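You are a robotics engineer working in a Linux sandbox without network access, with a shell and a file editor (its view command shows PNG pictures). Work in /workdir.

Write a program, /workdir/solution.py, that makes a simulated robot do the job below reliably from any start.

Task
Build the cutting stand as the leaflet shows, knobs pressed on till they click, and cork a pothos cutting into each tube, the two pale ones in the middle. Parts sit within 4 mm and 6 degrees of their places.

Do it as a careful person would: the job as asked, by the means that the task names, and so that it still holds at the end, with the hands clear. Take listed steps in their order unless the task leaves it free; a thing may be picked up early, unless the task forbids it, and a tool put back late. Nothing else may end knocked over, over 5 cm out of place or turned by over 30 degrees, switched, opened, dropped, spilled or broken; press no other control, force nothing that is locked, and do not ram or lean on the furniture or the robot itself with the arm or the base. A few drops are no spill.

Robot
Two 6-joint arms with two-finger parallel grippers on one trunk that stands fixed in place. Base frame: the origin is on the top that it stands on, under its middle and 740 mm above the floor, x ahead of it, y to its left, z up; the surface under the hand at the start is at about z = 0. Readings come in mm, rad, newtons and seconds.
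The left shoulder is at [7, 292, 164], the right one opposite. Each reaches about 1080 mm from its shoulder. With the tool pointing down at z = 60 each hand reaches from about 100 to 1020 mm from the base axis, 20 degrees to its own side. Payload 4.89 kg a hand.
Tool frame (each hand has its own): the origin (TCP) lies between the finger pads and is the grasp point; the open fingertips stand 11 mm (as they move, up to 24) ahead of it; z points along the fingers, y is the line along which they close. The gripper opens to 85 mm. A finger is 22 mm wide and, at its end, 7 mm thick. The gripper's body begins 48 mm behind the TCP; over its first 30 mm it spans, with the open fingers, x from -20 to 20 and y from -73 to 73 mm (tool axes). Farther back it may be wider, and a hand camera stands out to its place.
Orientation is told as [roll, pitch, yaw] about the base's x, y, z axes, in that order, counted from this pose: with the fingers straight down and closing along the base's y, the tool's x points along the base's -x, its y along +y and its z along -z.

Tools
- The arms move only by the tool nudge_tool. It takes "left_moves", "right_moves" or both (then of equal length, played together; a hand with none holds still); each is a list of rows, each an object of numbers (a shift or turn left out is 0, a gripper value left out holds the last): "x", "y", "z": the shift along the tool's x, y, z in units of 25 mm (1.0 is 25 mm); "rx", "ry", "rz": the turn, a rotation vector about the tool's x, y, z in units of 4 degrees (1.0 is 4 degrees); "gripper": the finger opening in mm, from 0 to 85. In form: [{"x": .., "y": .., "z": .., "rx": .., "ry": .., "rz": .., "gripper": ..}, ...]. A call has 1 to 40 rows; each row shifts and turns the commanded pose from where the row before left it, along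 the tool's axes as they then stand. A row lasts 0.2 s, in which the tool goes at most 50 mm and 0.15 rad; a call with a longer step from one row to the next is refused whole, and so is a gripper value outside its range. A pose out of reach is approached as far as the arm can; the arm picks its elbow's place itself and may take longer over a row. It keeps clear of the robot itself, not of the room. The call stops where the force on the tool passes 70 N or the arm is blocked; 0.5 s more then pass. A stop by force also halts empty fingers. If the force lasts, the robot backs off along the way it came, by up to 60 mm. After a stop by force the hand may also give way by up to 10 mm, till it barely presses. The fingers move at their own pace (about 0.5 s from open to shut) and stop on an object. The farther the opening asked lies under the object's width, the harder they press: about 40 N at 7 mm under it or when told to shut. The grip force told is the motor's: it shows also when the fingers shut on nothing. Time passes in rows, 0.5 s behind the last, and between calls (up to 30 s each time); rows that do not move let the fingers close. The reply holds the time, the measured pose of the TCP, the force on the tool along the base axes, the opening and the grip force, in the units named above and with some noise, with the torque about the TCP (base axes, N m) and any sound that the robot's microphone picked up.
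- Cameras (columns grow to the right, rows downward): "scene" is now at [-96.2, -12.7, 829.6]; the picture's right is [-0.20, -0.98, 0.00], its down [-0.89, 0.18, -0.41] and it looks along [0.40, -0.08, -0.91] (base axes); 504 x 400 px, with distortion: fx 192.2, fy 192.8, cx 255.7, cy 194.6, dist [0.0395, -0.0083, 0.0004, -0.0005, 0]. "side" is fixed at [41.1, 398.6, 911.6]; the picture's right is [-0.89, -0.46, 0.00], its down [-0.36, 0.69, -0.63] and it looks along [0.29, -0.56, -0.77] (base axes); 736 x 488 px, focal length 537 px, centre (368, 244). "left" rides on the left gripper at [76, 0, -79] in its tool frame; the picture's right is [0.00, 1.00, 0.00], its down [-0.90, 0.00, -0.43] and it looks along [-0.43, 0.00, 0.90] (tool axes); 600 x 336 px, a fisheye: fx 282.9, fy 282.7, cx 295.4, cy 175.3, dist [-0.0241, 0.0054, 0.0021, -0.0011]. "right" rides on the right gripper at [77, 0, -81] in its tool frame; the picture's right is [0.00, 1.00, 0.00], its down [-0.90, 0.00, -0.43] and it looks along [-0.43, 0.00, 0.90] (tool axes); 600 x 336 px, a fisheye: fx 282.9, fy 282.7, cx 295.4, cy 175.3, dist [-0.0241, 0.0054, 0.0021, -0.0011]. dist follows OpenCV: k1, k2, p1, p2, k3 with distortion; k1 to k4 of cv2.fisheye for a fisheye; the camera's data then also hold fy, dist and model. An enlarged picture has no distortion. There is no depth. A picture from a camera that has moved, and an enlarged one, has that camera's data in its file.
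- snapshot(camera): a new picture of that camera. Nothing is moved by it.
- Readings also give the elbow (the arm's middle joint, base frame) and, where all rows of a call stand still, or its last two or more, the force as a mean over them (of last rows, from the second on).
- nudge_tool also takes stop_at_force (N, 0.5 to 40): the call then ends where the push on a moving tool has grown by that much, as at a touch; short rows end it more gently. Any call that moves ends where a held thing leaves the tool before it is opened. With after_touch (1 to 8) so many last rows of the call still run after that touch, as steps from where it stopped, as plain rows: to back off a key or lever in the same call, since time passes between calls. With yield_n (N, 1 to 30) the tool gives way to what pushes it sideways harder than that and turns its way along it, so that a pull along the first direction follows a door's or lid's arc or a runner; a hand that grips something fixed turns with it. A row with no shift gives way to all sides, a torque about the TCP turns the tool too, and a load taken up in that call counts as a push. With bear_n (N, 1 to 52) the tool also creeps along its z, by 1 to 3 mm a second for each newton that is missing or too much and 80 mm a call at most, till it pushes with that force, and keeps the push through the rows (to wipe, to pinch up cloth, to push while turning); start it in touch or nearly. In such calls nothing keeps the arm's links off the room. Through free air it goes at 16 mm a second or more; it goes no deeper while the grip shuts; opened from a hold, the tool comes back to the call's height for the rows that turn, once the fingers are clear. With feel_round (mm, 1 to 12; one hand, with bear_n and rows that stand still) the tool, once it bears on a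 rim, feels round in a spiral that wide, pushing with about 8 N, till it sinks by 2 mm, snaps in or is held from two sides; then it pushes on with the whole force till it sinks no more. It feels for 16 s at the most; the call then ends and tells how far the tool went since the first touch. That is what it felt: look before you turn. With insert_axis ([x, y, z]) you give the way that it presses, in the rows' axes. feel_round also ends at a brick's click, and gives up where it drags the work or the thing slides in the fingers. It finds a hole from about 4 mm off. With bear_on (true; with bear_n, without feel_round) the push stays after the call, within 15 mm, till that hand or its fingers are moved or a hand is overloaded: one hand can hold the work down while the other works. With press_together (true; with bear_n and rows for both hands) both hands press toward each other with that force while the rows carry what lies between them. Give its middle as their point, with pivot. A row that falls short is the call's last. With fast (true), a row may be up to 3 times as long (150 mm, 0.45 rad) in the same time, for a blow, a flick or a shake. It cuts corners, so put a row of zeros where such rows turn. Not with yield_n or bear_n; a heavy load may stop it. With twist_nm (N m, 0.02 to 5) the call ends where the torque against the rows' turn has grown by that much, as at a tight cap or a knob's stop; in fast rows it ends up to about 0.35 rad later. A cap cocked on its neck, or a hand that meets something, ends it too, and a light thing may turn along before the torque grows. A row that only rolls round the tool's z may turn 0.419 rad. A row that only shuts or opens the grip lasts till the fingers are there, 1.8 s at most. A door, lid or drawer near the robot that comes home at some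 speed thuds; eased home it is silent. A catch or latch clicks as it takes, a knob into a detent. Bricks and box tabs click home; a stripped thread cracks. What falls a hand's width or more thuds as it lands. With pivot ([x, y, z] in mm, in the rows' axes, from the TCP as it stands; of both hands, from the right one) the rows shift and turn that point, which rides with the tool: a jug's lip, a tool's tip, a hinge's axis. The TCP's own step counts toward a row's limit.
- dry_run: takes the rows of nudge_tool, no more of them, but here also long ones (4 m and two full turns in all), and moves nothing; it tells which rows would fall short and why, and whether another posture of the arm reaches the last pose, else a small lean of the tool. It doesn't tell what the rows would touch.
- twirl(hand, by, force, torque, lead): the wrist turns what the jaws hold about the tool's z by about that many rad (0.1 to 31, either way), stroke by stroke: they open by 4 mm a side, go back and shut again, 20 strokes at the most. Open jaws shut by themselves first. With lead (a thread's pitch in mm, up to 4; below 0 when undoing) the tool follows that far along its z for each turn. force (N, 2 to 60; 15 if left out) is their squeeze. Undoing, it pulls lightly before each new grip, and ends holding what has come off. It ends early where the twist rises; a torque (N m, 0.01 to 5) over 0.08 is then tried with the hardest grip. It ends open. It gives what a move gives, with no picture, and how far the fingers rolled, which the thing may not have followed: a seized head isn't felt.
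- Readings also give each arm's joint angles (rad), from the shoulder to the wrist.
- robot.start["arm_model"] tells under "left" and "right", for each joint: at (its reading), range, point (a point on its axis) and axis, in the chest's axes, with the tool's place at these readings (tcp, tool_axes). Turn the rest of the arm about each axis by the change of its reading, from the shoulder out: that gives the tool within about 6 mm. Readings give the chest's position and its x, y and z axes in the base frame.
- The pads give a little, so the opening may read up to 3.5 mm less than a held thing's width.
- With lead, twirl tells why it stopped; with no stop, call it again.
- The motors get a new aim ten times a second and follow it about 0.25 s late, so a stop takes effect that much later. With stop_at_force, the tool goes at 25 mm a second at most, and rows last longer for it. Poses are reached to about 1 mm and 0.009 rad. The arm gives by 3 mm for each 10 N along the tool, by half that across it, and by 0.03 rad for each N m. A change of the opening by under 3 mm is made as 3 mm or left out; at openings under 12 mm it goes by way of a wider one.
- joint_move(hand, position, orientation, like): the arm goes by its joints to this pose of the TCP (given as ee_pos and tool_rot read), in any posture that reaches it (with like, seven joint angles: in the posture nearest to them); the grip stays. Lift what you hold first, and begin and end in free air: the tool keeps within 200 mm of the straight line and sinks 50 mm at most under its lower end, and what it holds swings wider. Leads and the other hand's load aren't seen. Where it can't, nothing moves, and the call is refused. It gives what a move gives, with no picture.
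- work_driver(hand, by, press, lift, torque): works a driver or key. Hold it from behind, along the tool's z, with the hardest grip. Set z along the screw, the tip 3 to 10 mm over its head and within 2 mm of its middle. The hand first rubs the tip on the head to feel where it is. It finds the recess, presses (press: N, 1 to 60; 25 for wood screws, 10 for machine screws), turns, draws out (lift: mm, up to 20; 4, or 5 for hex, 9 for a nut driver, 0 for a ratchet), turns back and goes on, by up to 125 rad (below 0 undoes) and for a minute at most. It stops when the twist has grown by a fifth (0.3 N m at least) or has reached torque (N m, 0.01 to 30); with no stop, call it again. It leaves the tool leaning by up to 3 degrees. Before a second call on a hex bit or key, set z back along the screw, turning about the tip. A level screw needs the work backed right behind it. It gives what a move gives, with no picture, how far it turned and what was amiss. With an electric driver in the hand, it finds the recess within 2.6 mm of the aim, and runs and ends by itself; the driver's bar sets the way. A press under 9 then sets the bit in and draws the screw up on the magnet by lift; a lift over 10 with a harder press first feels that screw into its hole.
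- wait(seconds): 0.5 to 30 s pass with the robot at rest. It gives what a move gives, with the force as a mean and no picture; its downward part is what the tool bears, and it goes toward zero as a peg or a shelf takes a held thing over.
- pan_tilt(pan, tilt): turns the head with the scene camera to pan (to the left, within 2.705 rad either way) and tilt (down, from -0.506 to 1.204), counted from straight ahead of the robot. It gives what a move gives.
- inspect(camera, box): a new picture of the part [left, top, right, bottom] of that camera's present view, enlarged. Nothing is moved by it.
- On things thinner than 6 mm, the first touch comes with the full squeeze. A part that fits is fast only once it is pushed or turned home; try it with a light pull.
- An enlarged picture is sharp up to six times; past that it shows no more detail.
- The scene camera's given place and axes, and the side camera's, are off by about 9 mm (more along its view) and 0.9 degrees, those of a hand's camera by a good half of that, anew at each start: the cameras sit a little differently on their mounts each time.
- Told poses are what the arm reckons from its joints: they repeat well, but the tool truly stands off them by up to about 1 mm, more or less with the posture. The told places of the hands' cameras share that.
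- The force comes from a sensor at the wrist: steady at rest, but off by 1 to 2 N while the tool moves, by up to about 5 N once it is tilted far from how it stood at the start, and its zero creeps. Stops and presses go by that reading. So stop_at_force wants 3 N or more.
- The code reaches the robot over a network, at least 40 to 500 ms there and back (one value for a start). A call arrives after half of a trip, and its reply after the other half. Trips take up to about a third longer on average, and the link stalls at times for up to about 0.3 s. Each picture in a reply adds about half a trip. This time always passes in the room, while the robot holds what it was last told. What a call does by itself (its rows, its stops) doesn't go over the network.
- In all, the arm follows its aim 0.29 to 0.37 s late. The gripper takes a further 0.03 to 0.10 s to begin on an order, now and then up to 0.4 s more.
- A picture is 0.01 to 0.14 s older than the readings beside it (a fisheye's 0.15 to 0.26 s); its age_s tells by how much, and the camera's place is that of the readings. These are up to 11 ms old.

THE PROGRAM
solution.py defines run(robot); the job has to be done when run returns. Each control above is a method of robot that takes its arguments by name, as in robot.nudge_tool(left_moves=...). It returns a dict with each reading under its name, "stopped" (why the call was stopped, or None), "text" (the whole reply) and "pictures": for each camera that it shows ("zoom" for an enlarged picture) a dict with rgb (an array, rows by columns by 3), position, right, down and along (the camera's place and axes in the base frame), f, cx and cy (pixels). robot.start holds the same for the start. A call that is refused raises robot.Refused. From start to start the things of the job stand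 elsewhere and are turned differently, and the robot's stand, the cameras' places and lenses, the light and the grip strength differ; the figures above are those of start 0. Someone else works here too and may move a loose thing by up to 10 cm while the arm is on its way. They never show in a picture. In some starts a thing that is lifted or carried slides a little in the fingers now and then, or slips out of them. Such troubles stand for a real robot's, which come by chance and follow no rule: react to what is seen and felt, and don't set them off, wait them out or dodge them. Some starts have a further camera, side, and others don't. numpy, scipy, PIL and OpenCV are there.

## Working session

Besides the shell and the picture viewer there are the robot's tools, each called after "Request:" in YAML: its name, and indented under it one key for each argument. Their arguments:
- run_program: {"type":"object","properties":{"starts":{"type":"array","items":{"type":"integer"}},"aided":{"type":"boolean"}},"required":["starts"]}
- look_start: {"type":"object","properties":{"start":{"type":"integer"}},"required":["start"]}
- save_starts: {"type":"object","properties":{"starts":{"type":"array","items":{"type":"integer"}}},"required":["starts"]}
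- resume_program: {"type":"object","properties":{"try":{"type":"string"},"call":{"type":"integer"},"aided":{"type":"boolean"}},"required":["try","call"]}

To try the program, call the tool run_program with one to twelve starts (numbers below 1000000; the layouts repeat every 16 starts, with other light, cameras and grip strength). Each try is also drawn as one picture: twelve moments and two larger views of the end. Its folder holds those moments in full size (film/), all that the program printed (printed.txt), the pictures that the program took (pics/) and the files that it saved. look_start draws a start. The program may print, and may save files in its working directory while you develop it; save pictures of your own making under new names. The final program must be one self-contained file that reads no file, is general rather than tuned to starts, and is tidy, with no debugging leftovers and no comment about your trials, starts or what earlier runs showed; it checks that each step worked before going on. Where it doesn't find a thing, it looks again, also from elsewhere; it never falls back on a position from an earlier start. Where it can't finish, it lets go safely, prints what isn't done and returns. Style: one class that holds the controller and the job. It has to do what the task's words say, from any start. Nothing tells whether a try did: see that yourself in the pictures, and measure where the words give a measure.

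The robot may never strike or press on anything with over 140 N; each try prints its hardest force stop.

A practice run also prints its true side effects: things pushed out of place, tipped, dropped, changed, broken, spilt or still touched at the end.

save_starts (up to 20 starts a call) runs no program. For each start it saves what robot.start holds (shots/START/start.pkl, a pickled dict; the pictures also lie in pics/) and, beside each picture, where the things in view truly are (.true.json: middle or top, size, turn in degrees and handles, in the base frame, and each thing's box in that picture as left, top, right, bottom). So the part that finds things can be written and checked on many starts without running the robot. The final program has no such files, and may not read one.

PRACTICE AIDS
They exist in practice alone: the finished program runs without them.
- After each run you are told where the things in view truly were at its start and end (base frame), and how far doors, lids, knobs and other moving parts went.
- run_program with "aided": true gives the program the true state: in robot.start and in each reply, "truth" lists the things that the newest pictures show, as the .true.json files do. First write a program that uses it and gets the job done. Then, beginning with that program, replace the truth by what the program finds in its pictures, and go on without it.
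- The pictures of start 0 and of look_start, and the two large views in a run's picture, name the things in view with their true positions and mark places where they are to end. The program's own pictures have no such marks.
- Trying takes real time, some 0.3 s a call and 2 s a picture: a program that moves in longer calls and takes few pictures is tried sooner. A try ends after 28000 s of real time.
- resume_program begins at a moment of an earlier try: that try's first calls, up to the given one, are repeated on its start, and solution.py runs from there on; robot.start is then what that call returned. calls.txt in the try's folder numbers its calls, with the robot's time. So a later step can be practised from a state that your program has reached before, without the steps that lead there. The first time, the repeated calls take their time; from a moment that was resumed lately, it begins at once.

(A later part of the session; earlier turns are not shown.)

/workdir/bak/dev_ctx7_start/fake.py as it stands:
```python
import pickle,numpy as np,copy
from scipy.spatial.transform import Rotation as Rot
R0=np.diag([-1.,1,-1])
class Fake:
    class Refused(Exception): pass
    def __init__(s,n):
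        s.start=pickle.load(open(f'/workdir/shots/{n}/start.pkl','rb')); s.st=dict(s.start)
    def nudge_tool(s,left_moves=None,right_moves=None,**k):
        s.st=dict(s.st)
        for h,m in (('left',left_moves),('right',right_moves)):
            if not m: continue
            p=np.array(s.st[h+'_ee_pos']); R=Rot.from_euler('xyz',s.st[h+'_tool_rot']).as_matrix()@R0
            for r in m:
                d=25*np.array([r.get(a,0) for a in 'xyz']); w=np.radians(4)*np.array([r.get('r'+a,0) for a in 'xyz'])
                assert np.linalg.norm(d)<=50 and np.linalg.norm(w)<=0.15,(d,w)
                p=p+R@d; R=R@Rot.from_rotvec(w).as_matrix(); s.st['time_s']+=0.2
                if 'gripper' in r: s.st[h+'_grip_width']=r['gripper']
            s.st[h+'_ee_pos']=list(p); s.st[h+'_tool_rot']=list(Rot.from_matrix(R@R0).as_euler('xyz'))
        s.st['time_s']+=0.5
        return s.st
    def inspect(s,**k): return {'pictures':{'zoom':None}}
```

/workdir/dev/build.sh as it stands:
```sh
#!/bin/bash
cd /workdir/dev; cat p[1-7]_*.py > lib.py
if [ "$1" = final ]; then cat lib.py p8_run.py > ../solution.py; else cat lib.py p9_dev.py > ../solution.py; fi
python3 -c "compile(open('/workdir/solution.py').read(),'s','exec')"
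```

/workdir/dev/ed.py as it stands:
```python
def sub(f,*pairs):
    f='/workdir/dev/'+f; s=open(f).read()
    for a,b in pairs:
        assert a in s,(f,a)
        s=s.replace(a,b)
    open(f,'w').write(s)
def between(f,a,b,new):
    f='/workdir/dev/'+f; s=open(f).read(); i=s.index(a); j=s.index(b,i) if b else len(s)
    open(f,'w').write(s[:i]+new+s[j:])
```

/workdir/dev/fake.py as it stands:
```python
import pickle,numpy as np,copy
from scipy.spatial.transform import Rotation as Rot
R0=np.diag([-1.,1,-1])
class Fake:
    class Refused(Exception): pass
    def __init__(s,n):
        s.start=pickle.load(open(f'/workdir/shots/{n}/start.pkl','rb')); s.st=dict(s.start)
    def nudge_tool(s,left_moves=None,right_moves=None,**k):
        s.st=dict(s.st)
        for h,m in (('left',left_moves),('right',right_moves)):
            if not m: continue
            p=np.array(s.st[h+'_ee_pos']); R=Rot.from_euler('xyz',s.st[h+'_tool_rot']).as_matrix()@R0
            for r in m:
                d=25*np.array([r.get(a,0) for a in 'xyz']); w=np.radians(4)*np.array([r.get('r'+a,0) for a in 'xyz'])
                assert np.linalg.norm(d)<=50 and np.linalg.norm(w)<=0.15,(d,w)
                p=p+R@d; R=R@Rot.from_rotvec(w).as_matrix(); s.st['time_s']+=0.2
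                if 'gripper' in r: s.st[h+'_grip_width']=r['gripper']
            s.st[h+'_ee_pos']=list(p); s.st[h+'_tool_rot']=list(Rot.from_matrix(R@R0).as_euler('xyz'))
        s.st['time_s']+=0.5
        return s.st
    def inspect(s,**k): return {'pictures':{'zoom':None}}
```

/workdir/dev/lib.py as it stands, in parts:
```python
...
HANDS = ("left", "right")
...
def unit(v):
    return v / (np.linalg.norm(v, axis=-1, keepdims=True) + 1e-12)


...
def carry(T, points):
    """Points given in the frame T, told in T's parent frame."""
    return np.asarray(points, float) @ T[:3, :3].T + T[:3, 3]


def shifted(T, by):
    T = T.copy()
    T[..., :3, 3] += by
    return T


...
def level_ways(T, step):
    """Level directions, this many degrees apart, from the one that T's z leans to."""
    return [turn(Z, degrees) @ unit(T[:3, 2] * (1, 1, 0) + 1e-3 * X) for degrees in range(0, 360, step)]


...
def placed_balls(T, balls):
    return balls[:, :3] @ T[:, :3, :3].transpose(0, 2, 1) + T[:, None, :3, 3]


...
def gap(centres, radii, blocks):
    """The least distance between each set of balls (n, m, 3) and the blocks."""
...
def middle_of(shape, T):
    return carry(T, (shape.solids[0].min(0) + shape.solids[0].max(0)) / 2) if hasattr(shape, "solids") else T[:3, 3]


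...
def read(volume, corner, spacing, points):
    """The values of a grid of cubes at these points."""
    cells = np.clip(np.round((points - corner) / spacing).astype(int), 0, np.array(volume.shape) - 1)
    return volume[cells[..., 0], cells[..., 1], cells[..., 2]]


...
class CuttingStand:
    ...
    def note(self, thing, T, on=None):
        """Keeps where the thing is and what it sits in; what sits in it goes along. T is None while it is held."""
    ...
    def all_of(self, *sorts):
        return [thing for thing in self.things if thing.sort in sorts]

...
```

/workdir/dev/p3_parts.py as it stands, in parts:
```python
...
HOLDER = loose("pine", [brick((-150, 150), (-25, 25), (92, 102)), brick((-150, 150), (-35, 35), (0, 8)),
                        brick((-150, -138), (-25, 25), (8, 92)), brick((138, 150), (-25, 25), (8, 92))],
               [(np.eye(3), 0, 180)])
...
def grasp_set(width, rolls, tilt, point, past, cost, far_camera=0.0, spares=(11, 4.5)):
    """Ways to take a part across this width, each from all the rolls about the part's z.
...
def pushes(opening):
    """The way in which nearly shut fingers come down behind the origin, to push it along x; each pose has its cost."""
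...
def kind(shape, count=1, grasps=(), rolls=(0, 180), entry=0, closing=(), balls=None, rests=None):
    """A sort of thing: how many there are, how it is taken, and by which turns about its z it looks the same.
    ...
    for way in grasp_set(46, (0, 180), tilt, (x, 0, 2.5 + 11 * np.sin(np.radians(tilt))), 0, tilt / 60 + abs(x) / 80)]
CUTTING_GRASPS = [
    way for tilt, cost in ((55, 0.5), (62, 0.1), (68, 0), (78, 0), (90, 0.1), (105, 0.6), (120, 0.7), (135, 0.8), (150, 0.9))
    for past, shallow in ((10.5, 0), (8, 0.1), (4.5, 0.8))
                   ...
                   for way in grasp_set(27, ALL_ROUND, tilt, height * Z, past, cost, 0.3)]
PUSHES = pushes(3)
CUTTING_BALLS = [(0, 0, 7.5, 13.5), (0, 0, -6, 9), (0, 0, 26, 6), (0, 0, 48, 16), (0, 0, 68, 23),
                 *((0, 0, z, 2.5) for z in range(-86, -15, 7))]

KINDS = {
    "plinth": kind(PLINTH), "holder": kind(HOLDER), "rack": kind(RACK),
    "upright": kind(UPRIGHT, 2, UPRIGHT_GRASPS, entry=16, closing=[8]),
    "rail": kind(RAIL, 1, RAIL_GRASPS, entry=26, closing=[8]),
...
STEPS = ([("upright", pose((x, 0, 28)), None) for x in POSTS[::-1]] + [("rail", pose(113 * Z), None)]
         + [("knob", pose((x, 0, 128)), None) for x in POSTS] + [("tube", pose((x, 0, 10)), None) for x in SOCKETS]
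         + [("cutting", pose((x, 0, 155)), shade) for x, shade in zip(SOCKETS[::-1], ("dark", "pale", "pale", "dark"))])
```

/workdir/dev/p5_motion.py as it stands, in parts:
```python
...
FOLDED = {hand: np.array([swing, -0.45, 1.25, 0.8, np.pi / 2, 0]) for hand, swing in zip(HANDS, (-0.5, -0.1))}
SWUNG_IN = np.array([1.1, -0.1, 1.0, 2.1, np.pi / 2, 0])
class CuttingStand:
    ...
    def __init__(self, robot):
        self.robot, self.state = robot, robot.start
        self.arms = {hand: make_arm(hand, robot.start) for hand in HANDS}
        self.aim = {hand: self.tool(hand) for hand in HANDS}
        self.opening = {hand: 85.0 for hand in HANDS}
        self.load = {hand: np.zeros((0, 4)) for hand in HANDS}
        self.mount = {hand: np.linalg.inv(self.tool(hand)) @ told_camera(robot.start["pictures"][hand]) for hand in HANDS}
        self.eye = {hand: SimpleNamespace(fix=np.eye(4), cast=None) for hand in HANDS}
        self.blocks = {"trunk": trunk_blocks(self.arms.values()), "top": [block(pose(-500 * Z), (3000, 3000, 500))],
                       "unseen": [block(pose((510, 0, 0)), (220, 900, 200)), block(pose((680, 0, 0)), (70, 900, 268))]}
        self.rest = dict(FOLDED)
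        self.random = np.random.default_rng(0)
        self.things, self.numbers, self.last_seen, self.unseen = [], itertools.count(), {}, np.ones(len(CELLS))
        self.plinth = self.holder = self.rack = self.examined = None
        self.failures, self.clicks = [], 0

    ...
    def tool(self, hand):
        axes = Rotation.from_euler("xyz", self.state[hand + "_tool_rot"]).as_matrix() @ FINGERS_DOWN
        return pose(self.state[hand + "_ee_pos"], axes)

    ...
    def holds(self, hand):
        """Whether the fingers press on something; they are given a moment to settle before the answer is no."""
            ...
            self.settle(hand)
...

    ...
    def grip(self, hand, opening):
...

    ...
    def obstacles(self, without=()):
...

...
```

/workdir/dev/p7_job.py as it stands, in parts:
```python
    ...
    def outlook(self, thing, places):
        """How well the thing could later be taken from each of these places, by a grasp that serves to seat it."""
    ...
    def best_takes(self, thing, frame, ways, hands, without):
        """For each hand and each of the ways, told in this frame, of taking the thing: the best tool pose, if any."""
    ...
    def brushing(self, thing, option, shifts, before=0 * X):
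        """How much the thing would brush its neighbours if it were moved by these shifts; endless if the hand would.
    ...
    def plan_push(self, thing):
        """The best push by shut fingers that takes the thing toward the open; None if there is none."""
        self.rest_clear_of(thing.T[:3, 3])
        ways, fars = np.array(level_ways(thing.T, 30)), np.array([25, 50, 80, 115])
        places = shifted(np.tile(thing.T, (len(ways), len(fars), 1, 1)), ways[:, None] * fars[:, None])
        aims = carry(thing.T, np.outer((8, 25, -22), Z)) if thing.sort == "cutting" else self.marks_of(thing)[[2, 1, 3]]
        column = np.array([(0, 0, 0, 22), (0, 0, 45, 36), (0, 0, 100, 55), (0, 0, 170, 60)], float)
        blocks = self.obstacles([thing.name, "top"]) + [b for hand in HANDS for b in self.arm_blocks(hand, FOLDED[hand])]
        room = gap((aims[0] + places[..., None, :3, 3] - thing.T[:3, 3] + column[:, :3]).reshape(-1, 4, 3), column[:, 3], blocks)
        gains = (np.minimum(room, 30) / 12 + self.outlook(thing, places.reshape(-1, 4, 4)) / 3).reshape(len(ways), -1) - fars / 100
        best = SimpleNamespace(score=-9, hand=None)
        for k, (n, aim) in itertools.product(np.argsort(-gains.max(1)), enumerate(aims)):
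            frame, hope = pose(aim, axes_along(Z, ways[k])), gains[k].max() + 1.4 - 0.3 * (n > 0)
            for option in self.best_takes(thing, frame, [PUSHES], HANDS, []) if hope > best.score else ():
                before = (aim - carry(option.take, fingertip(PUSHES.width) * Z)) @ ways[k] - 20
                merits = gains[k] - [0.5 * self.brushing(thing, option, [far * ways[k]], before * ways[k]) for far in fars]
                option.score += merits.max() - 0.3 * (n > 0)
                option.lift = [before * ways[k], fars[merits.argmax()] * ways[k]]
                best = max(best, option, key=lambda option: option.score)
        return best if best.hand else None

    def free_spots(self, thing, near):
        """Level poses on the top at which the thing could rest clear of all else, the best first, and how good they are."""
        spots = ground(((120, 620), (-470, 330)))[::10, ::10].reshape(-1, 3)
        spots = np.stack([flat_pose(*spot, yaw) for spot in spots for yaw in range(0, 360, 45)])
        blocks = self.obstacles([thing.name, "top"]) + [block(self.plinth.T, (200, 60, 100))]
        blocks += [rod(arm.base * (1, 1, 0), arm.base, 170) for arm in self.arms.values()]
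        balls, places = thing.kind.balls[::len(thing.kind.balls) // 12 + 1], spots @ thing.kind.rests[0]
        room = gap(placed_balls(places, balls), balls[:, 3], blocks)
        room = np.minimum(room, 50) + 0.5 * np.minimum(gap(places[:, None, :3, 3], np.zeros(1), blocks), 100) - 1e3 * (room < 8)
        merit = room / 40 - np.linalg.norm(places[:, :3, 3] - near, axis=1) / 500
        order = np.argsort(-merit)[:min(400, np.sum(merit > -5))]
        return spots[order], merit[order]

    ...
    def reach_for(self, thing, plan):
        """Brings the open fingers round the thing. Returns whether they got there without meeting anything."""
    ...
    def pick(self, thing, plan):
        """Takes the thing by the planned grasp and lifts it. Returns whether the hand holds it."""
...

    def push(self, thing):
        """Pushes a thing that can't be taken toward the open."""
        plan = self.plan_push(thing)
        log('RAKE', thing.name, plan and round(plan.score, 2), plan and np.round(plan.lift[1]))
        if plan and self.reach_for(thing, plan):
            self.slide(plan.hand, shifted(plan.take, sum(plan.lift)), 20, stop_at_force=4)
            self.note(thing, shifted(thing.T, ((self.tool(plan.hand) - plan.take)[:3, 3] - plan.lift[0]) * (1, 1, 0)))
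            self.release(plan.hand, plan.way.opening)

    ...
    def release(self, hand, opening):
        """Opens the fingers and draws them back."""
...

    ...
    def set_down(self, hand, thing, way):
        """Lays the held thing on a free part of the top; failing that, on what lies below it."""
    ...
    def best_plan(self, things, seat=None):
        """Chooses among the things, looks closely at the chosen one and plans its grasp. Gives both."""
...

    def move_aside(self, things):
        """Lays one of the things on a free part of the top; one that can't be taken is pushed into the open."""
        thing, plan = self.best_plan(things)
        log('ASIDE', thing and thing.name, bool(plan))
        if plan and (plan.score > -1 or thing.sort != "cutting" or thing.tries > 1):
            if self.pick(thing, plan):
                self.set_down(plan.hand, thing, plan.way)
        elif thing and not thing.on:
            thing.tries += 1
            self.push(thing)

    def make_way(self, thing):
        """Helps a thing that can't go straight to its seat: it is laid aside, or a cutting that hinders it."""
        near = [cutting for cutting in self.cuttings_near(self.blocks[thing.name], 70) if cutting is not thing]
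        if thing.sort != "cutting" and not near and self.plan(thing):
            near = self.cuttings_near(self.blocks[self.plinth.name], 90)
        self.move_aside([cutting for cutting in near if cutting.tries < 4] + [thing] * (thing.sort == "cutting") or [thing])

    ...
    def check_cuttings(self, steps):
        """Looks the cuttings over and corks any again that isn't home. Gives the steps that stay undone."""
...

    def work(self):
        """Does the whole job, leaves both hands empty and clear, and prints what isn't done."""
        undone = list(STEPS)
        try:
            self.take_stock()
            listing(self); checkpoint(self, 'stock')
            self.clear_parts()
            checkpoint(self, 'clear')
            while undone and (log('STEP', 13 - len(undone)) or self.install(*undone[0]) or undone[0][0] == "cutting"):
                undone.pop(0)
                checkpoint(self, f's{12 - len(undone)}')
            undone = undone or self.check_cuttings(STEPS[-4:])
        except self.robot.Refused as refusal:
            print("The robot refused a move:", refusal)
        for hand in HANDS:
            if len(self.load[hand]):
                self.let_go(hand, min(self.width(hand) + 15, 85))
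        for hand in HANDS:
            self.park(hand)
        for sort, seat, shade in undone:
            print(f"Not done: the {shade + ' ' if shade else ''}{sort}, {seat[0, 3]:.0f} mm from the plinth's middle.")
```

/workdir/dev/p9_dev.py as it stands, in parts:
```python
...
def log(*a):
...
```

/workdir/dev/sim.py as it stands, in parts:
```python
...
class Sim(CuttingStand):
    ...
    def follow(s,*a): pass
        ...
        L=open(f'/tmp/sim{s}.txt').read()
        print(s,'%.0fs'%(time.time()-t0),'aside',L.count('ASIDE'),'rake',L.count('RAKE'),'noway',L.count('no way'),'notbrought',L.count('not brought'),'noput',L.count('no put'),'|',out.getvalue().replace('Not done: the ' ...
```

View /workdir/v/a.png

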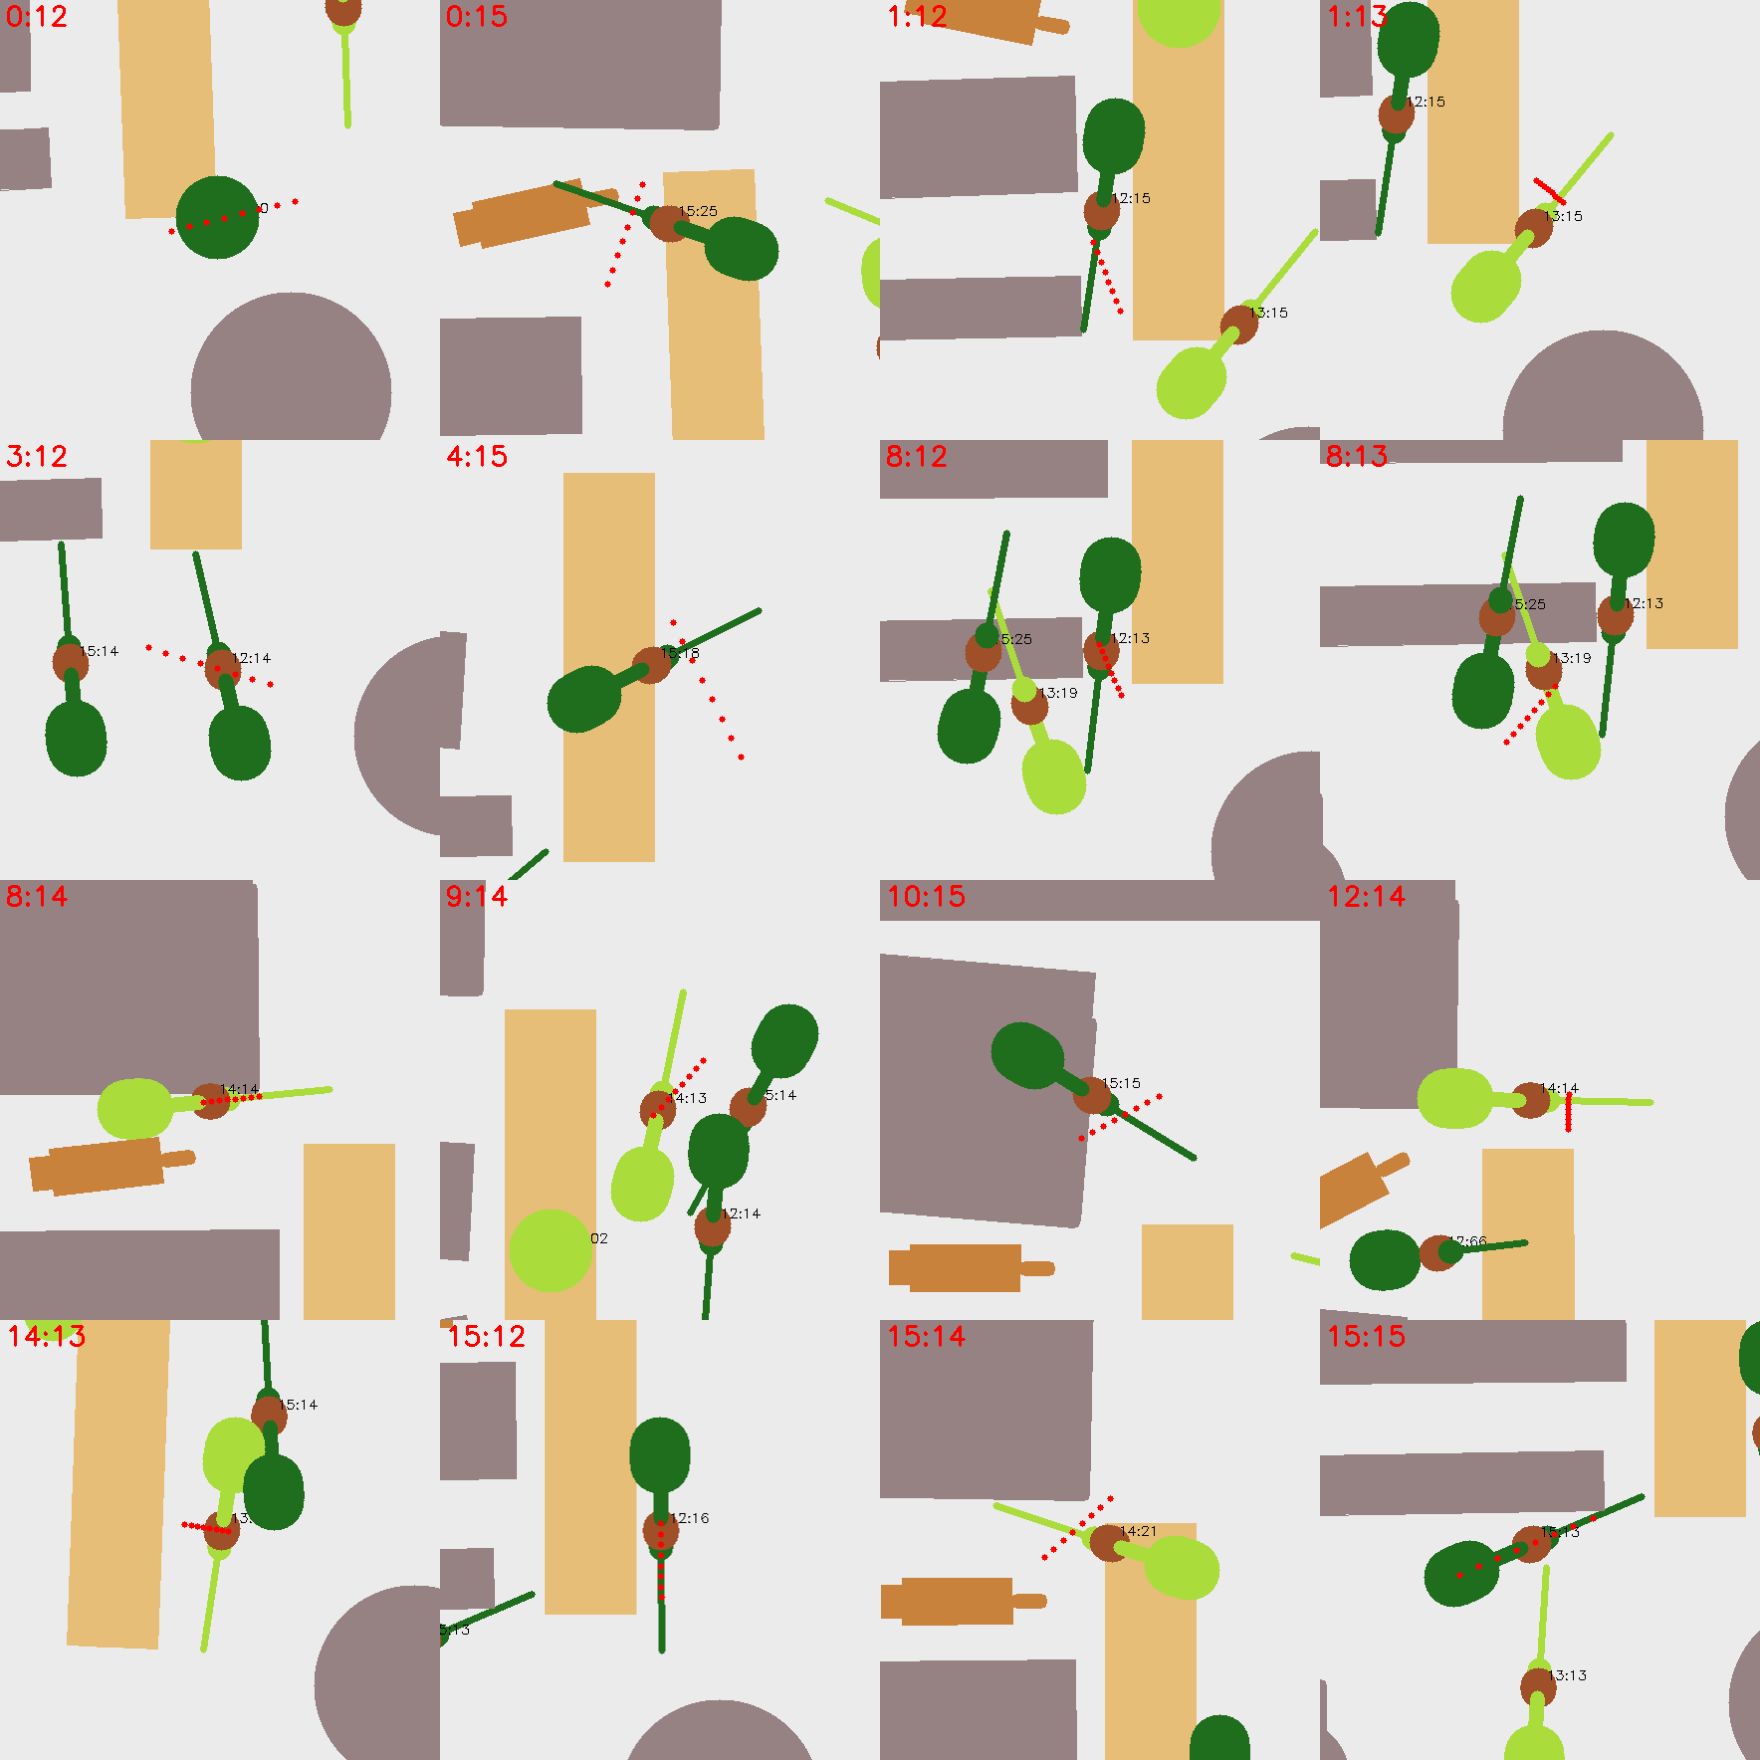

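```bash
cd /workdir
cat > /tmp/e3.py <<'E'
exec(open('/workdir/dev/ed.py').read())
sub('p3_parts.py',
 ('''CUTTING_GRASPS = [
''','''HOLDER_GRASPS = [
    way for tilt in (0, 25) for x in (0, -72, 72, -132, 132)
    for way in grasp_set(50, (0, 180), tilt, (x, 0, 90 + 11 * np.sin(np.radians(tilt))), 0, tilt / 60 + abs(x) / 200)]
CUTTING_GRASPS = [
'''),
 ('''"holder": kind(HOLDER), ''',''''''),
 ('''    "upright": kind(''','''    "holder": kind(HOLDER, 1, HOLDER_GRASPS, closing=[5], balls=[
        (x, y, z, 5) for x in range(-145, 146, 29) for y, z in ((-30, 5), (30, 5), (-20, 97), (20, 97))]
        + [(x, y, z, 5) for x in (-145, 145) for y in (-20, 0, 20) for z in (5, 30, 60)]),
    "upright": kind('''),
 ('PUSHES = pushes(3)\n','''PUSHES = pushes(3)
COLUMN = np.array([(0, 0, 0, 22), (0, 0, 45, 40), (0, 0, 90, 65), (0, 0, 170, 60)], float)  # a hand from above, at any turn
'''))
sub('p5_motion.py',('self.failures, self.clicks = [], 0','self.failures, self.clicks, self.holder_shift = [], 0, np.zeros(3)'))
sub('p7_job.py',
 ('''        column = np.array([(0, 0, 0, 22), (0, 0, 45, 36), (0, 0, 100, 55), (0, 0, 170, 60)], float)
''',''),
 ('''thing.T[:3, 3] + column[:, :3]).reshape(-1, 4, 3), column[:, 3], blocks)''','''thing.T[:3, 3] + COLUMN[:, :3]).reshape(-1, 4, 3), COLUMN[:, 3], blocks)'''),
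 ('''            for option in self.best_takes(thing, frame, [PUSHES], HANDS, []) if hope > best.score else ():
''','''            if hope < best.score or n and unit(aims[0] - aim) @ ways[k] < -0.3:
                continue
            for option in self.best_takes(thing, frame, [PUSHES], HANDS, []):
'''),
 ('''    def free_spots(self''','''    def plan_shove(self, slides):
        """The best grasp for sliding the holder by one of these shifts, each given with its gain; None if there is none."""
        holder, best = self.holder, SimpleNamespace(score=-np.inf, hand=None)
        options = self.best_takes(holder, holder.T, holder.kind.grasps, HANDS, [holder.name])
        own, self.blocks[holder.name] = self.blocks[holder.name], []
        riders = {rider.name: self.blocks.pop(rider.name) for rider in self.things if rider.on is holder}
        for (gain, slide), option in itertools.product(sorted(slides, key=lambda pair: -pair[0]), options):
            if gain + option.score > best.score:
                score = gain + option.score - self.brushing(holder, option, [slide]) / 3
                best = max(best, SimpleNamespace(**{**vars(option), "score": score, "lift": [slide]}), key=lambda plan: plan.score)
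        self.blocks.update(riders, **{holder.name: own})
        return best if best.hand else None

    def helpful_slides(self, thing):
        """The shifts of the holder that would leave more room to take the thing, as (gain, shift)."""
        holder, home, middle = self.holder, self.holder.T, middle_of(thing.kind.shape, thing.T)
        solid = self.obstacles([holder.name, "top", *(cutting.name for cutting in self.all_of("cutting"))])
        ways, slides = [way for way in thing.kind.grasps if way.opening < way.width + 10][2::5], []
        for far, aside in [(0, X), *itertools.product((35, 65, 100, 140), level_ways(home, 30))]:
            path = shifted(np.tile(home, (8, 1, 1)), np.outer(np.linspace(far / 8, far, 8), home[:3, :3] @ aside))
            if far and gap(placed_balls(path, holder.kind.balls), holder.kind.balls[:, 3], solid).min() < 4:
                continue
            self.note(holder, path[-1])
            room = gap(middle + COLUMN[None, :, :3], COLUMN[:, 3], self.blocks[holder.name])[0]
            score = max([option.score for option in self.best_takes(thing, thing.T, ways, HANDS, [thing.name])] + [-2])
            slides.append((min(room, 25) / 25 + score - far / 100, path[-1, :3, 3] - home[:3, 3]))
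        self.note(holder, home)
        return [(gain, slide) for gain, slide in slides if gain > slides[0][0] + 0.8]

    def free_spots(self'''),
 ('''    def push(self, thing):''','''    def shove(self, slides):
        """Slides the holder over the top by the best of these shifts. Returns whether that was tried."""
        plan, holder = self.plan_shove(slides), self.holder
        log('SHOVE', len(slides), plan and round(plan.score, 2), plan and np.round(plan.lift[0]))
        if plan is None:
            return False
        if not self.reach_for(holder, plan):
            self.follow(plan.hand, holder)
            return True
        self.grip(plan.hand, plan.way.width - holder.kind.closing[0])
        if self.holds(plan.hand):
            self.failures.pop()
            self.slide(plan.hand, shifted(plan.take, plan.lift[0]), 25, stop_at_force=10)
            moved = (self.tool(plan.hand) - plan.take)[:3, 3] * (1, 1, 0)
            self.holder_shift += moved
            self.note(holder, shifted(holder.T, moved))
        self.release(plan.hand, plan.way.opening)
        self.follow(plan.hand, holder)
        return True

    def push(self, thing):'''))
between('p7_job.py','    def move_aside(self','    def make_way','''    def move_aside(self, things):
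        """Lays one of the things on a free part of the top; if it is hard to take, makes room or pushes it into the open."""
        thing, plan = self.best_plan(things)
        log('ASIDE', thing and thing.name, plan and round(plan.score, 2))
        if thing is None:
            return
        if not (thing.on or plan and plan.score > -0.5):
            at = np.abs(carry(np.linalg.inv(self.holder.T), middle_of(thing.kind.shape, thing.T))) - (150, 35, 0)
            if (3 < at[:2].max() or at[2] > 35) and at[:2].max() < 80 and self.holder.tries < 4 and self.shove(self.helpful_slides(thing)):
                return
        if plan and (thing.on or plan.score > -0.5 or thing.tries % 2 == 0):
            if self.pick(thing, plan):
                self.set_down(plan.hand, thing, plan.way)
        elif not thing.on:
            self.push(thing)

''')
sub('p7_job.py',
 ('''    def work(self):''','''    def put_holder_back(self):
        self.rest = dict(FOLDED)
        for _ in range(4):
            if np.linalg.norm(self.holder_shift) > 20:
                self.shove([(share, -share * self.holder_shift) for share in (1, 0.8, 0.5)])

    def work(self):'''),
 ('''            undone = undone or self.check_cuttings(STEPS[-4:])
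''','''            self.put_holder_back()
            undone = undone or self.check_cuttings(STEPS[-4:])
'''),
 ('''        if plan and self.reach_for(thing, plan):
            self.slide(plan.hand, shifted(plan.take, sum''','''        thing.tries += plan is None
        if plan and self.reach_for(thing, plan):
            self.slide(plan.hand, shifted(plan.take, sum'''))
sub('sim.py',("'rake',L.count('RAKE'),","'rake',L.count('RAKE'),'shove',L.count('SHOVE'),"))
E
python3 /tmp/e3.py && dev/build.sh && (timeout 570 python3 dev/sim.py 0 1 3 5 6 7 > /tmp/o1.txt 2>&1 & timeout 570 python3 dev/sim.py 8 9 11 12 13 15 > /tmp/o2.txt 2>&1; wait; cat /tmp/o1.txt /tmp/o2.txt)
```

```text
0 128s aside 7 rake 0 shove 2 noway 0 notbrought 0 noput 0 | 
1 108s aside 4 rake 1 shove 3 noway 0 notbrought 0 noput 0 | 
3 82s aside 3 rake 1 shove 0 noway 0 notbrought 0 noput 0 | 
5 70s aside 1 rake 0 shove 0 noway 0 notbrought 0 noput 0 | 
6 119s aside 7 rake 0 shove 0 noway 0 notbrought 0 noput 0 | 
8 270s aside 21 rake 18 shove 2 noway 0 notbrought 0 noput 0 | pale cutting, -33; 
9 94s aside 3 rake 0 shove 0 noway 0 notbrought 0 noput 0 | 
11 110s aside 5 rake 0 shove 0 noway 0 notbrought 0 noput 0 | 
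12 77s aside 1 rake 0 shove 2 noway 0 notbrought 0 noput 0 | 
```

```bash
cd /workdir && (timeout 570 python3 dev/sim.py 13 15 2 > /tmp/o1.txt 2>&1 & timeout 570 python3 dev/sim.py 4 10 14 7 > /tmp/o2.txt 2>&1; wait; cat /tmp/o1.txt /tmp/o2.txt); for s in 0 1 6 8; do echo "== $s"; grep -E 'ASIDE|RAKE|SHOVE|reach|set down|STEP' /tmp/sim$s.txt | cut -c1-130 | grep -v -E 'tube|knob|STEP (4|5|6|7|8|9)$' | head -50; done
```

```text
13 231s aside 16 rake 6 shove 8 noway 0 notbrought 0 noput 0 | 
15 120s aside 6 rake 1 shove 2 noway 0 notbrought 0 noput 0 | 
2 72s aside 2 rake 0 shove 0 noway 0 notbrought 0 noput 0 | 
4 73s aside 3 rake 0 shove 0 noway 0 notbrought 0 noput 0 | pale cutting, -33; 
10 116s aside 5 rake 4 shove 1 noway 0 notbrought 0 noput 0 | 
14 23s aside 1 rake 0 shove 0 noway 1 notbrought 11 noput 0 | upright, -155; rail, 0; knob, -155; knob, 155; tube, -99; tube, -33; tube, 33; tube, 99; dark cutting, 99; pale cutting, 33; pale cutting, -33; dark c
7 113s aside 6 rake 0 shove 0 noway 0 notbrought 0 noput 0 | 
== 0
ASIDE cutting 15 -1.37
  reach cutting 15 right w 27 36.0 tilt 105 (449.6 -279.8 38.4|z 0.36 -0.44 -0.82|yaw 63.0) score -1.37 [-41.  86.   3.]
  set down cutting 15 (510.0 160.0 17.0|z 0.70 0.70 0.12|yaw -135.0)
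STEP 0
  reach upright 9 left w 36 45.0 tilt 60 (421.4 23.7 28.1|z 0.01 -0.50 -0.87|yaw -88.5) score 2.65 [ 0.  0. 60.]
STEP 1
ASIDE cutting 15 2.0
  reach cutting 15 left w 27 49 tilt 78 (516.4 166.4 31.3|z -0.06 -0.06 -1.00|yaw -135.0) score 2.0 [ 0.  0. 60.]
  set down cutting 15 (510.0 160.0 17.0|z 0.70 0.70 0.12|yaw -135.0)
ASIDE cutting 15 2.0
  reach cutting 15 left w 27 49 tilt 78 (516.4 166.4 31.3|z -0.06 -0.06 -1.00|yaw -135.0) score 2.0 [ 0.  0. 60.]
  set down cutting 15 (510.0 160.0 17.0|z 0.70 0.70 0.12|yaw -135.0)
ASIDE cutting 15 2.0
  reach cutting 15 left w 27 49 tilt 78 (516.4 166.4 31.3|z -0.06 -0.06 -1.00|yaw -135.0) score 2.0 [ 0.  0. 60.]
  set down cutting 15 (510.0 160.0 17.0|z 0.70 0.70 0.12|yaw -135.0)
ASIDE upright 8 1.9
  reach upright 8 left w 36 58 tilt 90 (465.2 -188.4 25.6|z 0.00 -0.00 -1.00|yaw 102.6) score 1.9 [ 0.  0. 60.]
  set down upright 8 (450.0 -50.0 9.0|z -0.00 -1.00 0.00|yaw -90.0)
  reach upright 8 right w 36 58 tilt 60 (450.0 -127.0 28.1|z 0.00 0.50 -0.87|yaw 90.0) score 3.66 [ 0.  0. 60.]
STEP 2
  reach rail 7 right w 46 68 tilt 0 (234.6 -58.6 24.3|z 0.00 0.00 -1.00|yaw 92.3) score 3.63 [ 0.  0. 60.]
STEP 3
  reach cutting 15 left w 27 49 tilt 62 (519.0 169.0 30.4|z -0.25 -0.25 -0.93|yaw -135.0) score 3.88 [ 0.  0. 60.]
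STEP 10
  reach cutting 13 right w 27 49 tilt 68 (363.1 -456.5 32.4|z -0.24 -0.25 -0.94|yaw 176.5) score 3.37 [ 0.  0. 60.]
STEP 11
ASIDE cutting 14 0.87
  reach cutting 14 right w 27 49 tilt 105 (439.5 -489.3 28.1|z -0.14 -0.34 -0.93|yaw 67.3) score 0.87 [ 0.  0. 60.]
  set down cutting 14 (150.0 -170.0 17.0|z 0.70 -0.70 0.12|yaw 135.0)
  reach cutting 14 right w 27 49 tilt 68 (158.1 -178.1 30.9|z -0.18 0.18 -0.97|yaw 135.0) score 3.71 [ 0.  0. 60.]
STEP 12
ASIDE cutting 12 None
SHOVE 12 3.48 [ 53. -85.   0.]
  reach holder 0 left w 50 72 tilt 0 (346.0 -322.0 111.1|z 0.00 0.00 -1.00|yaw -178.0) score 3.48 [ 53. -85.   0.]
  reach cutting 12 right w 27 49 tilt 62 (193.9 -353.2 103.9|z -0.02 -0.90 -0.44|yaw 93.2) score 3.72 [ 0.  0. 60.]
SHOVE 3 3.0 [-53.  85.  -0.]
  reach holder 0 right w 50 72 tilt 0 (399.0 -406.8 111.1|z 0.00 0.00 -1.00|yaw -178.0) score 3.0 [-53.  85.  -0.]
== 1
ASIDE cutting 12 None
SHOVE 13 -0.31 [ 32. -56.   0.]
  reach holder 0 left w 50 72 tilt 0 (354.0 -320.0 111.1|z 0.00 0.00 -1.00|yaw 180.0) score -0.31 [ 32. -56.   0.]
ASIDE cutting 12 None
RAKE cutting 12 -0.0 [ 19. -16.   0.]
  reach cutting 12 left w 3 3 tilt 100 (268.5 -231.7 39.1|z 0.27 -0.22 -0.94|yaw -39.0) score -0.0 [ 14. -11.   0.]
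STEP 0
  reach upright 8 right w 36 58 tilt 60 (455.5 91.6 28.1|z 0.03 -0.50 -0.87|yaw -86.0) score 3.15 [ 0.  0. 60.]
STEP 1
  reach upright 9 right w 36 45.0 tilt 60 (451.6 -201.9 28.1|z 0.10 0.49 -0.87|yaw 78.6) score 2.86 [ 0.  0. 60.]
STEP 2
  reach rail 7 right w 46 68 tilt 0 (227.3 -69.8 24.3|z 0.00 0.00 -1.00|yaw -89.0) score 4.0 [ 0.  0. 60.]
STEP 3
  reach cutting 15 right w 27 36.0 tilt 68 (557.3 -298.0 32.1|z 0.38 -0.06 -0.92|yaw -53.0) score 1.95 [ 0.  0. 60.]
STEP 10
  reach cutting 14 right w 27 49 tilt 68 (489.0 -361.2 123.0|z 0.32 -0.87 -0.37|yaw 110.2) score 1.5 [  0.   0. 106.]
STEP 11
ASIDE cutting 12 0.09
  reach cutting 12 right w 27 36.0 tilt 90 (322.2 -276.2 29.3|z 0.13 -0.02 -0.99|yaw 171.0) score 0.09 [ 0.  0. 60.]
  set down cutting 12 (210.0 -110.0 17.0|z 0.00 0.99 0.12|yaw -90.0)
ASIDE cutting 13 None
SHOVE 28 2.56 [65.  0.  0.]
  reach holder 0 right w 50 72 tilt 0 (386.5 -376.3 111.1|z 0.00 0.00 -1.00|yaw 180.0) score 2.56 [65.  0.  0.]
  reach cutting 13 left w 27 49 tilt 80 (212.6 -358.9 31.1|z -0.09 -0.25 -0.96|yaw -36.7) score 1.91 [ 0.  0. 60.]
STEP 12
  reach cutting 12 right w 27 49 tilt 62 (210.0 -97.3 30.4|z 0.00 -0.36 -0.93|yaw -90.0) score 3.85 [ 0.  0. 60.]
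SHOVE 3 3.0 [-97.  56.  -0.]
  reach holder 0 right w 50 72 tilt 0 (451.5 -376.3 111.1|z 0.00 0.00 -1.00|yaw 180.0) score 3.0 [-97.  56.  -0.]
== 6
ASIDE cutting 13 1.9
  reach cutting 13 left w 27 49 tilt 78 (367.6 -153.9 58.6|z -0.08 0.02 -1.00|yaw 168.6) score 1.9 [ 0.  0. 60.]
  set down cutting 13 (120.0 190.0 17.0|z -0.70 -0.70 0.12|yaw 45.0)
ASIDE cutting 12 1.7
  reach cutting 12 right w 27 49 tilt 90 (152.2 -6.3 32.2|z -0.13 -0.22 -0.97|yaw -25.8) score 1.7 [  8. -24.   3.]
  set down cutting 12 (450.0 -470.0 17.0|z 0.99 0.00 0.12|yaw 180.0)
STEP 0
  reach upright 9 left w 36 58 tilt 60 (474.7 -123.0 28.1|z -0.01 0.50 -0.87|yaw 91.6) score 3.43 [ 0.  0. 60.]
STEP 1
ASIDE cutting 15 1.89
  reach cutting 15 right w 27 49 tilt 68 (198.4 -267.7 29.0|z -0.25 -0.13 -0.96|yaw -152.3) score 1.89 [ 0.  0. 60.]
  set down cutting 15 (180.0 -230.0 17.0|z -0.70 0.70 0.12|yaw -45.0)
ASIDE cutting 15 1.99
  reach cutting 15 right w 27 49 tilt 68 (171.9 -221.9 30.9|z 0.18 -0.18 -0.97|yaw -45.0) score 1.99 [ 0.  0. 60.]
  set down cutting 15 (180.0 -230.0 17.0|z -0.70 0.70 0.12|yaw -45.0)
ASIDE cutting 15 1.99
  reach cutting 15 right w 27 49 tilt 68 (171.9 -221.9 30.9|z 0.18 -0.18 -0.97|yaw -45.0) score 1.99 [ 0.  0. 60.]
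  set down cutting 15 (180.0 -230.0 17.0|z -0.70 0.70 0.12|yaw -45.0)
ASIDE cutting 15 1.99
  reach cutting 15 right w 27 49 tilt 68 (171.9 -221.9 30.9|z 0.18 -0.18 -0.97|yaw -45.0) score 1.99 [ 0.  0. 60.]
  set down cutting 15 (180.0 -230.0 17.0|z -0.70 0.70 0.12|yaw -45.0)
ASIDE upright 8 0.97
  reach upright 8 right w 36 45.0 tilt 72 (491.4 49.9 28.0|z 0.01 -0.31 -0.95|yaw -88.7) score 0.97 [ 0.  0. 60.]
  set down upright 8 (480.0 -50.0 9.0|z 0.00 1.00 0.00|yaw 90.0)
  reach upright 8 right w 36 58 tilt 60 (480.0 27.0 28.1|z -0.00 -0.50 -0.87|yaw -90.0) score 3.31 [ 0.  0. 60.]
STEP 2
  reach rail 7 left w 46 68 tilt 0 (221.7 -20.5 24.3|z 0.00 0.00 -1.00|yaw -83.2) score 4.0 [ 0.  0. 60.]
STEP 3
  reach cutting 12 right w 27 49 tilt 62 (462.7 -470.0 30.4|z -0.36 -0.00 -0.93|yaw 180.0) score 3.86 [ 0.  0. 60.]
STEP 10
  reach cutting 13 left w 27 49 tilt 68 (111.9 181.9 30.9|z 0.18 0.18 -0.97|yaw 45.0) score 3.51 [ 0.  0. 60.]
STEP 11
  reach cutting 14 right w 27 49 tilt 68 (492.1 -314.2 123.0|z -0.16 -0.91 -0.37|yaw 80.2) score 1.67 [  0.   0. 106.]
STEP 12
  reach cutting 15 right w 27 49 tilt 62 (171.0 -221.0 30.4|z 0.25 -0.25 -0.93|yaw -45.0) score 3.85 [ 0.  0. 60.]
== 8
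ASIDE cutting 12 None
SHOVE 15 0.35 [-32. -56.   0.]
  reach holder 0 left w 50 72 tilt 0 (340.0 -317.0 111.1|z 0.00 0.00 -1.00|yaw 180.0) score 0.35 [-32. -56.   0.]
ASIDE cutting 12 None
RAKE cutting 12 -1.05 [ 20. -15.   0.]
  reach cutting 12 right w 3 3 tilt 75 (167.5 -230.7 34.5|z -0.20 -0.27 -0.94|yaw 53.5) score -1.05 [ 7. -5.  0.]
ASIDE cutting 13 None
RAKE cutting 13 -3.65 [ 19. -16.   0.]
  reach cutting 13 right w 3 3 tilt 80 (111.5 -168.4 35.8|z 0.26 -0.23 -0.94|yaw -131.1) score -3.65 [ 24. -21.   0.]
ASIDE cutting 15 0.74
  reach cutting 15 left w 27 49 tilt 90 (212.8 -166.5 43.3|z 0.07 -0.01 -1.00|yaw -11.0) score 0.74 [ 0.  0. 60.]
  set down cutting 15 (120.0 -80.0 17.0|z -0.00 -0.99 0.12|yaw 90.0)
ASIDE cutting 13 0.02
  reach cutting 13 right w 27 49 tilt 80 (182.1 -218.0 34.2|z 0.25 -0.18 -0.95|yaw 21.5) score 0.02 [ 0.  0. 60.]
  set down cutting 13 (540.0 -410.0 17.0|z 0.70 0.70 0.12|yaw -135.0)
ASIDE cutting 14 None
RAKE cutting 14 -1.83 [-2. 25.  0.]
  reach cutting 14 left w 3 3 tilt 85 (512.1 -248.5 37.2|z 0.61 0.06 -0.79|yaw 5.5) score -1.83 [-2. 18.  0.]
ASIDE cutting 14 None
RAKE cutting 14 -1.9 [-2. 25.  0.]
  reach cutting 14 right w 3 3 tilt 84 (516.3 -223.0 38.0|z 0.34 0.03 -0.94|yaw -174.5) score -1.9 [-2. 18.  0.]
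ASIDE cutting 14 None
RAKE cutting 14 -1.6 [-2. 25.  0.]
  reach cutting 14 left w 3 3 tilt 85 (507.3 -198.7 37.2|z 0.61 0.06 -0.79|yaw 5.5) score -1.6 [-2. 18.  0.]
ASIDE cutting 14 None
RAKE cutting 14 -1.86 [-2. 25.  0.]
  reach cutting 14 left w 3 3 tilt 84 (511.5 -173.2 38.0|z 0.34 0.03 -0.94|yaw -174.5) score -1.86 [-2. 18.  0.]
STEP 0
  reach upright 8 right w 36 58 tilt 60 (476.4 51.4 28.1|z 0.08 -0.49 -0.87|yaw -81.2) score 3.14 [-4. 25.  3.]
STEP 1
  reach upright 9 right w 36 45.0 tilt 60 (476.9 -163.3 28.1|z -0.06 0.50 -0.87|yaw 96.3) score 3.03 [ 0.  0. 60.]
STEP 2
  reach rail 7 left w 46 68 tilt 0 (215.2 -67.5 24.3|z 0.00 0.00 -1.00|yaw 90.8) score 4.0 [ 0.  0. 60.]
STEP 3
  reach cutting 15 right w 27 49 tilt 68 (120.0 -91.4 30.9|z -0.00 0.26 -0.97|yaw 90.0) score 3.79 [ 0.  0. 60.]
STEP 10
  reach cutting 13 right w 27 49 tilt 68 (548.1 -401.9 30.9|z -0.18 -0.18 -0.97|yaw -135.0) score 3.79 [ 0.  0. 60.]
STEP 11
ASIDE cutting 14 None
RAKE cutting 14 -2.16 [-2. 25.  0.]
  reach cutting 14 right w 3 3 tilt 84 (510.4 -162.3 38.0|z 0.34 0.03 -0.94|yaw 5.5) score -2.16 [-3. 32.  0.]
ASIDE cutting 14 None
RAKE cutting 14 -1.74 [10. 23.  0.]
  reach cutting 14 right w 3 3 tilt 83 (489.7 -132.2 30.5|z 0.00 0.00 -1.00|yaw -114.5) score -1.74 [13. 29.  0.]
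ASIDE cutting 14 None
RAKE cutting 14 -5.16 [10. 23.  0.]
  reach cutting 14 right w 3 3 tilt 100 (502.4 -104.2 32.5|z 0.14 0.31 -0.94|yaw 65.5) score -5.16 [ 7. 16.  0.]
ASIDE cutting 14 None
RAKE cutting 14 None None
ASIDE cutting 14 None
```

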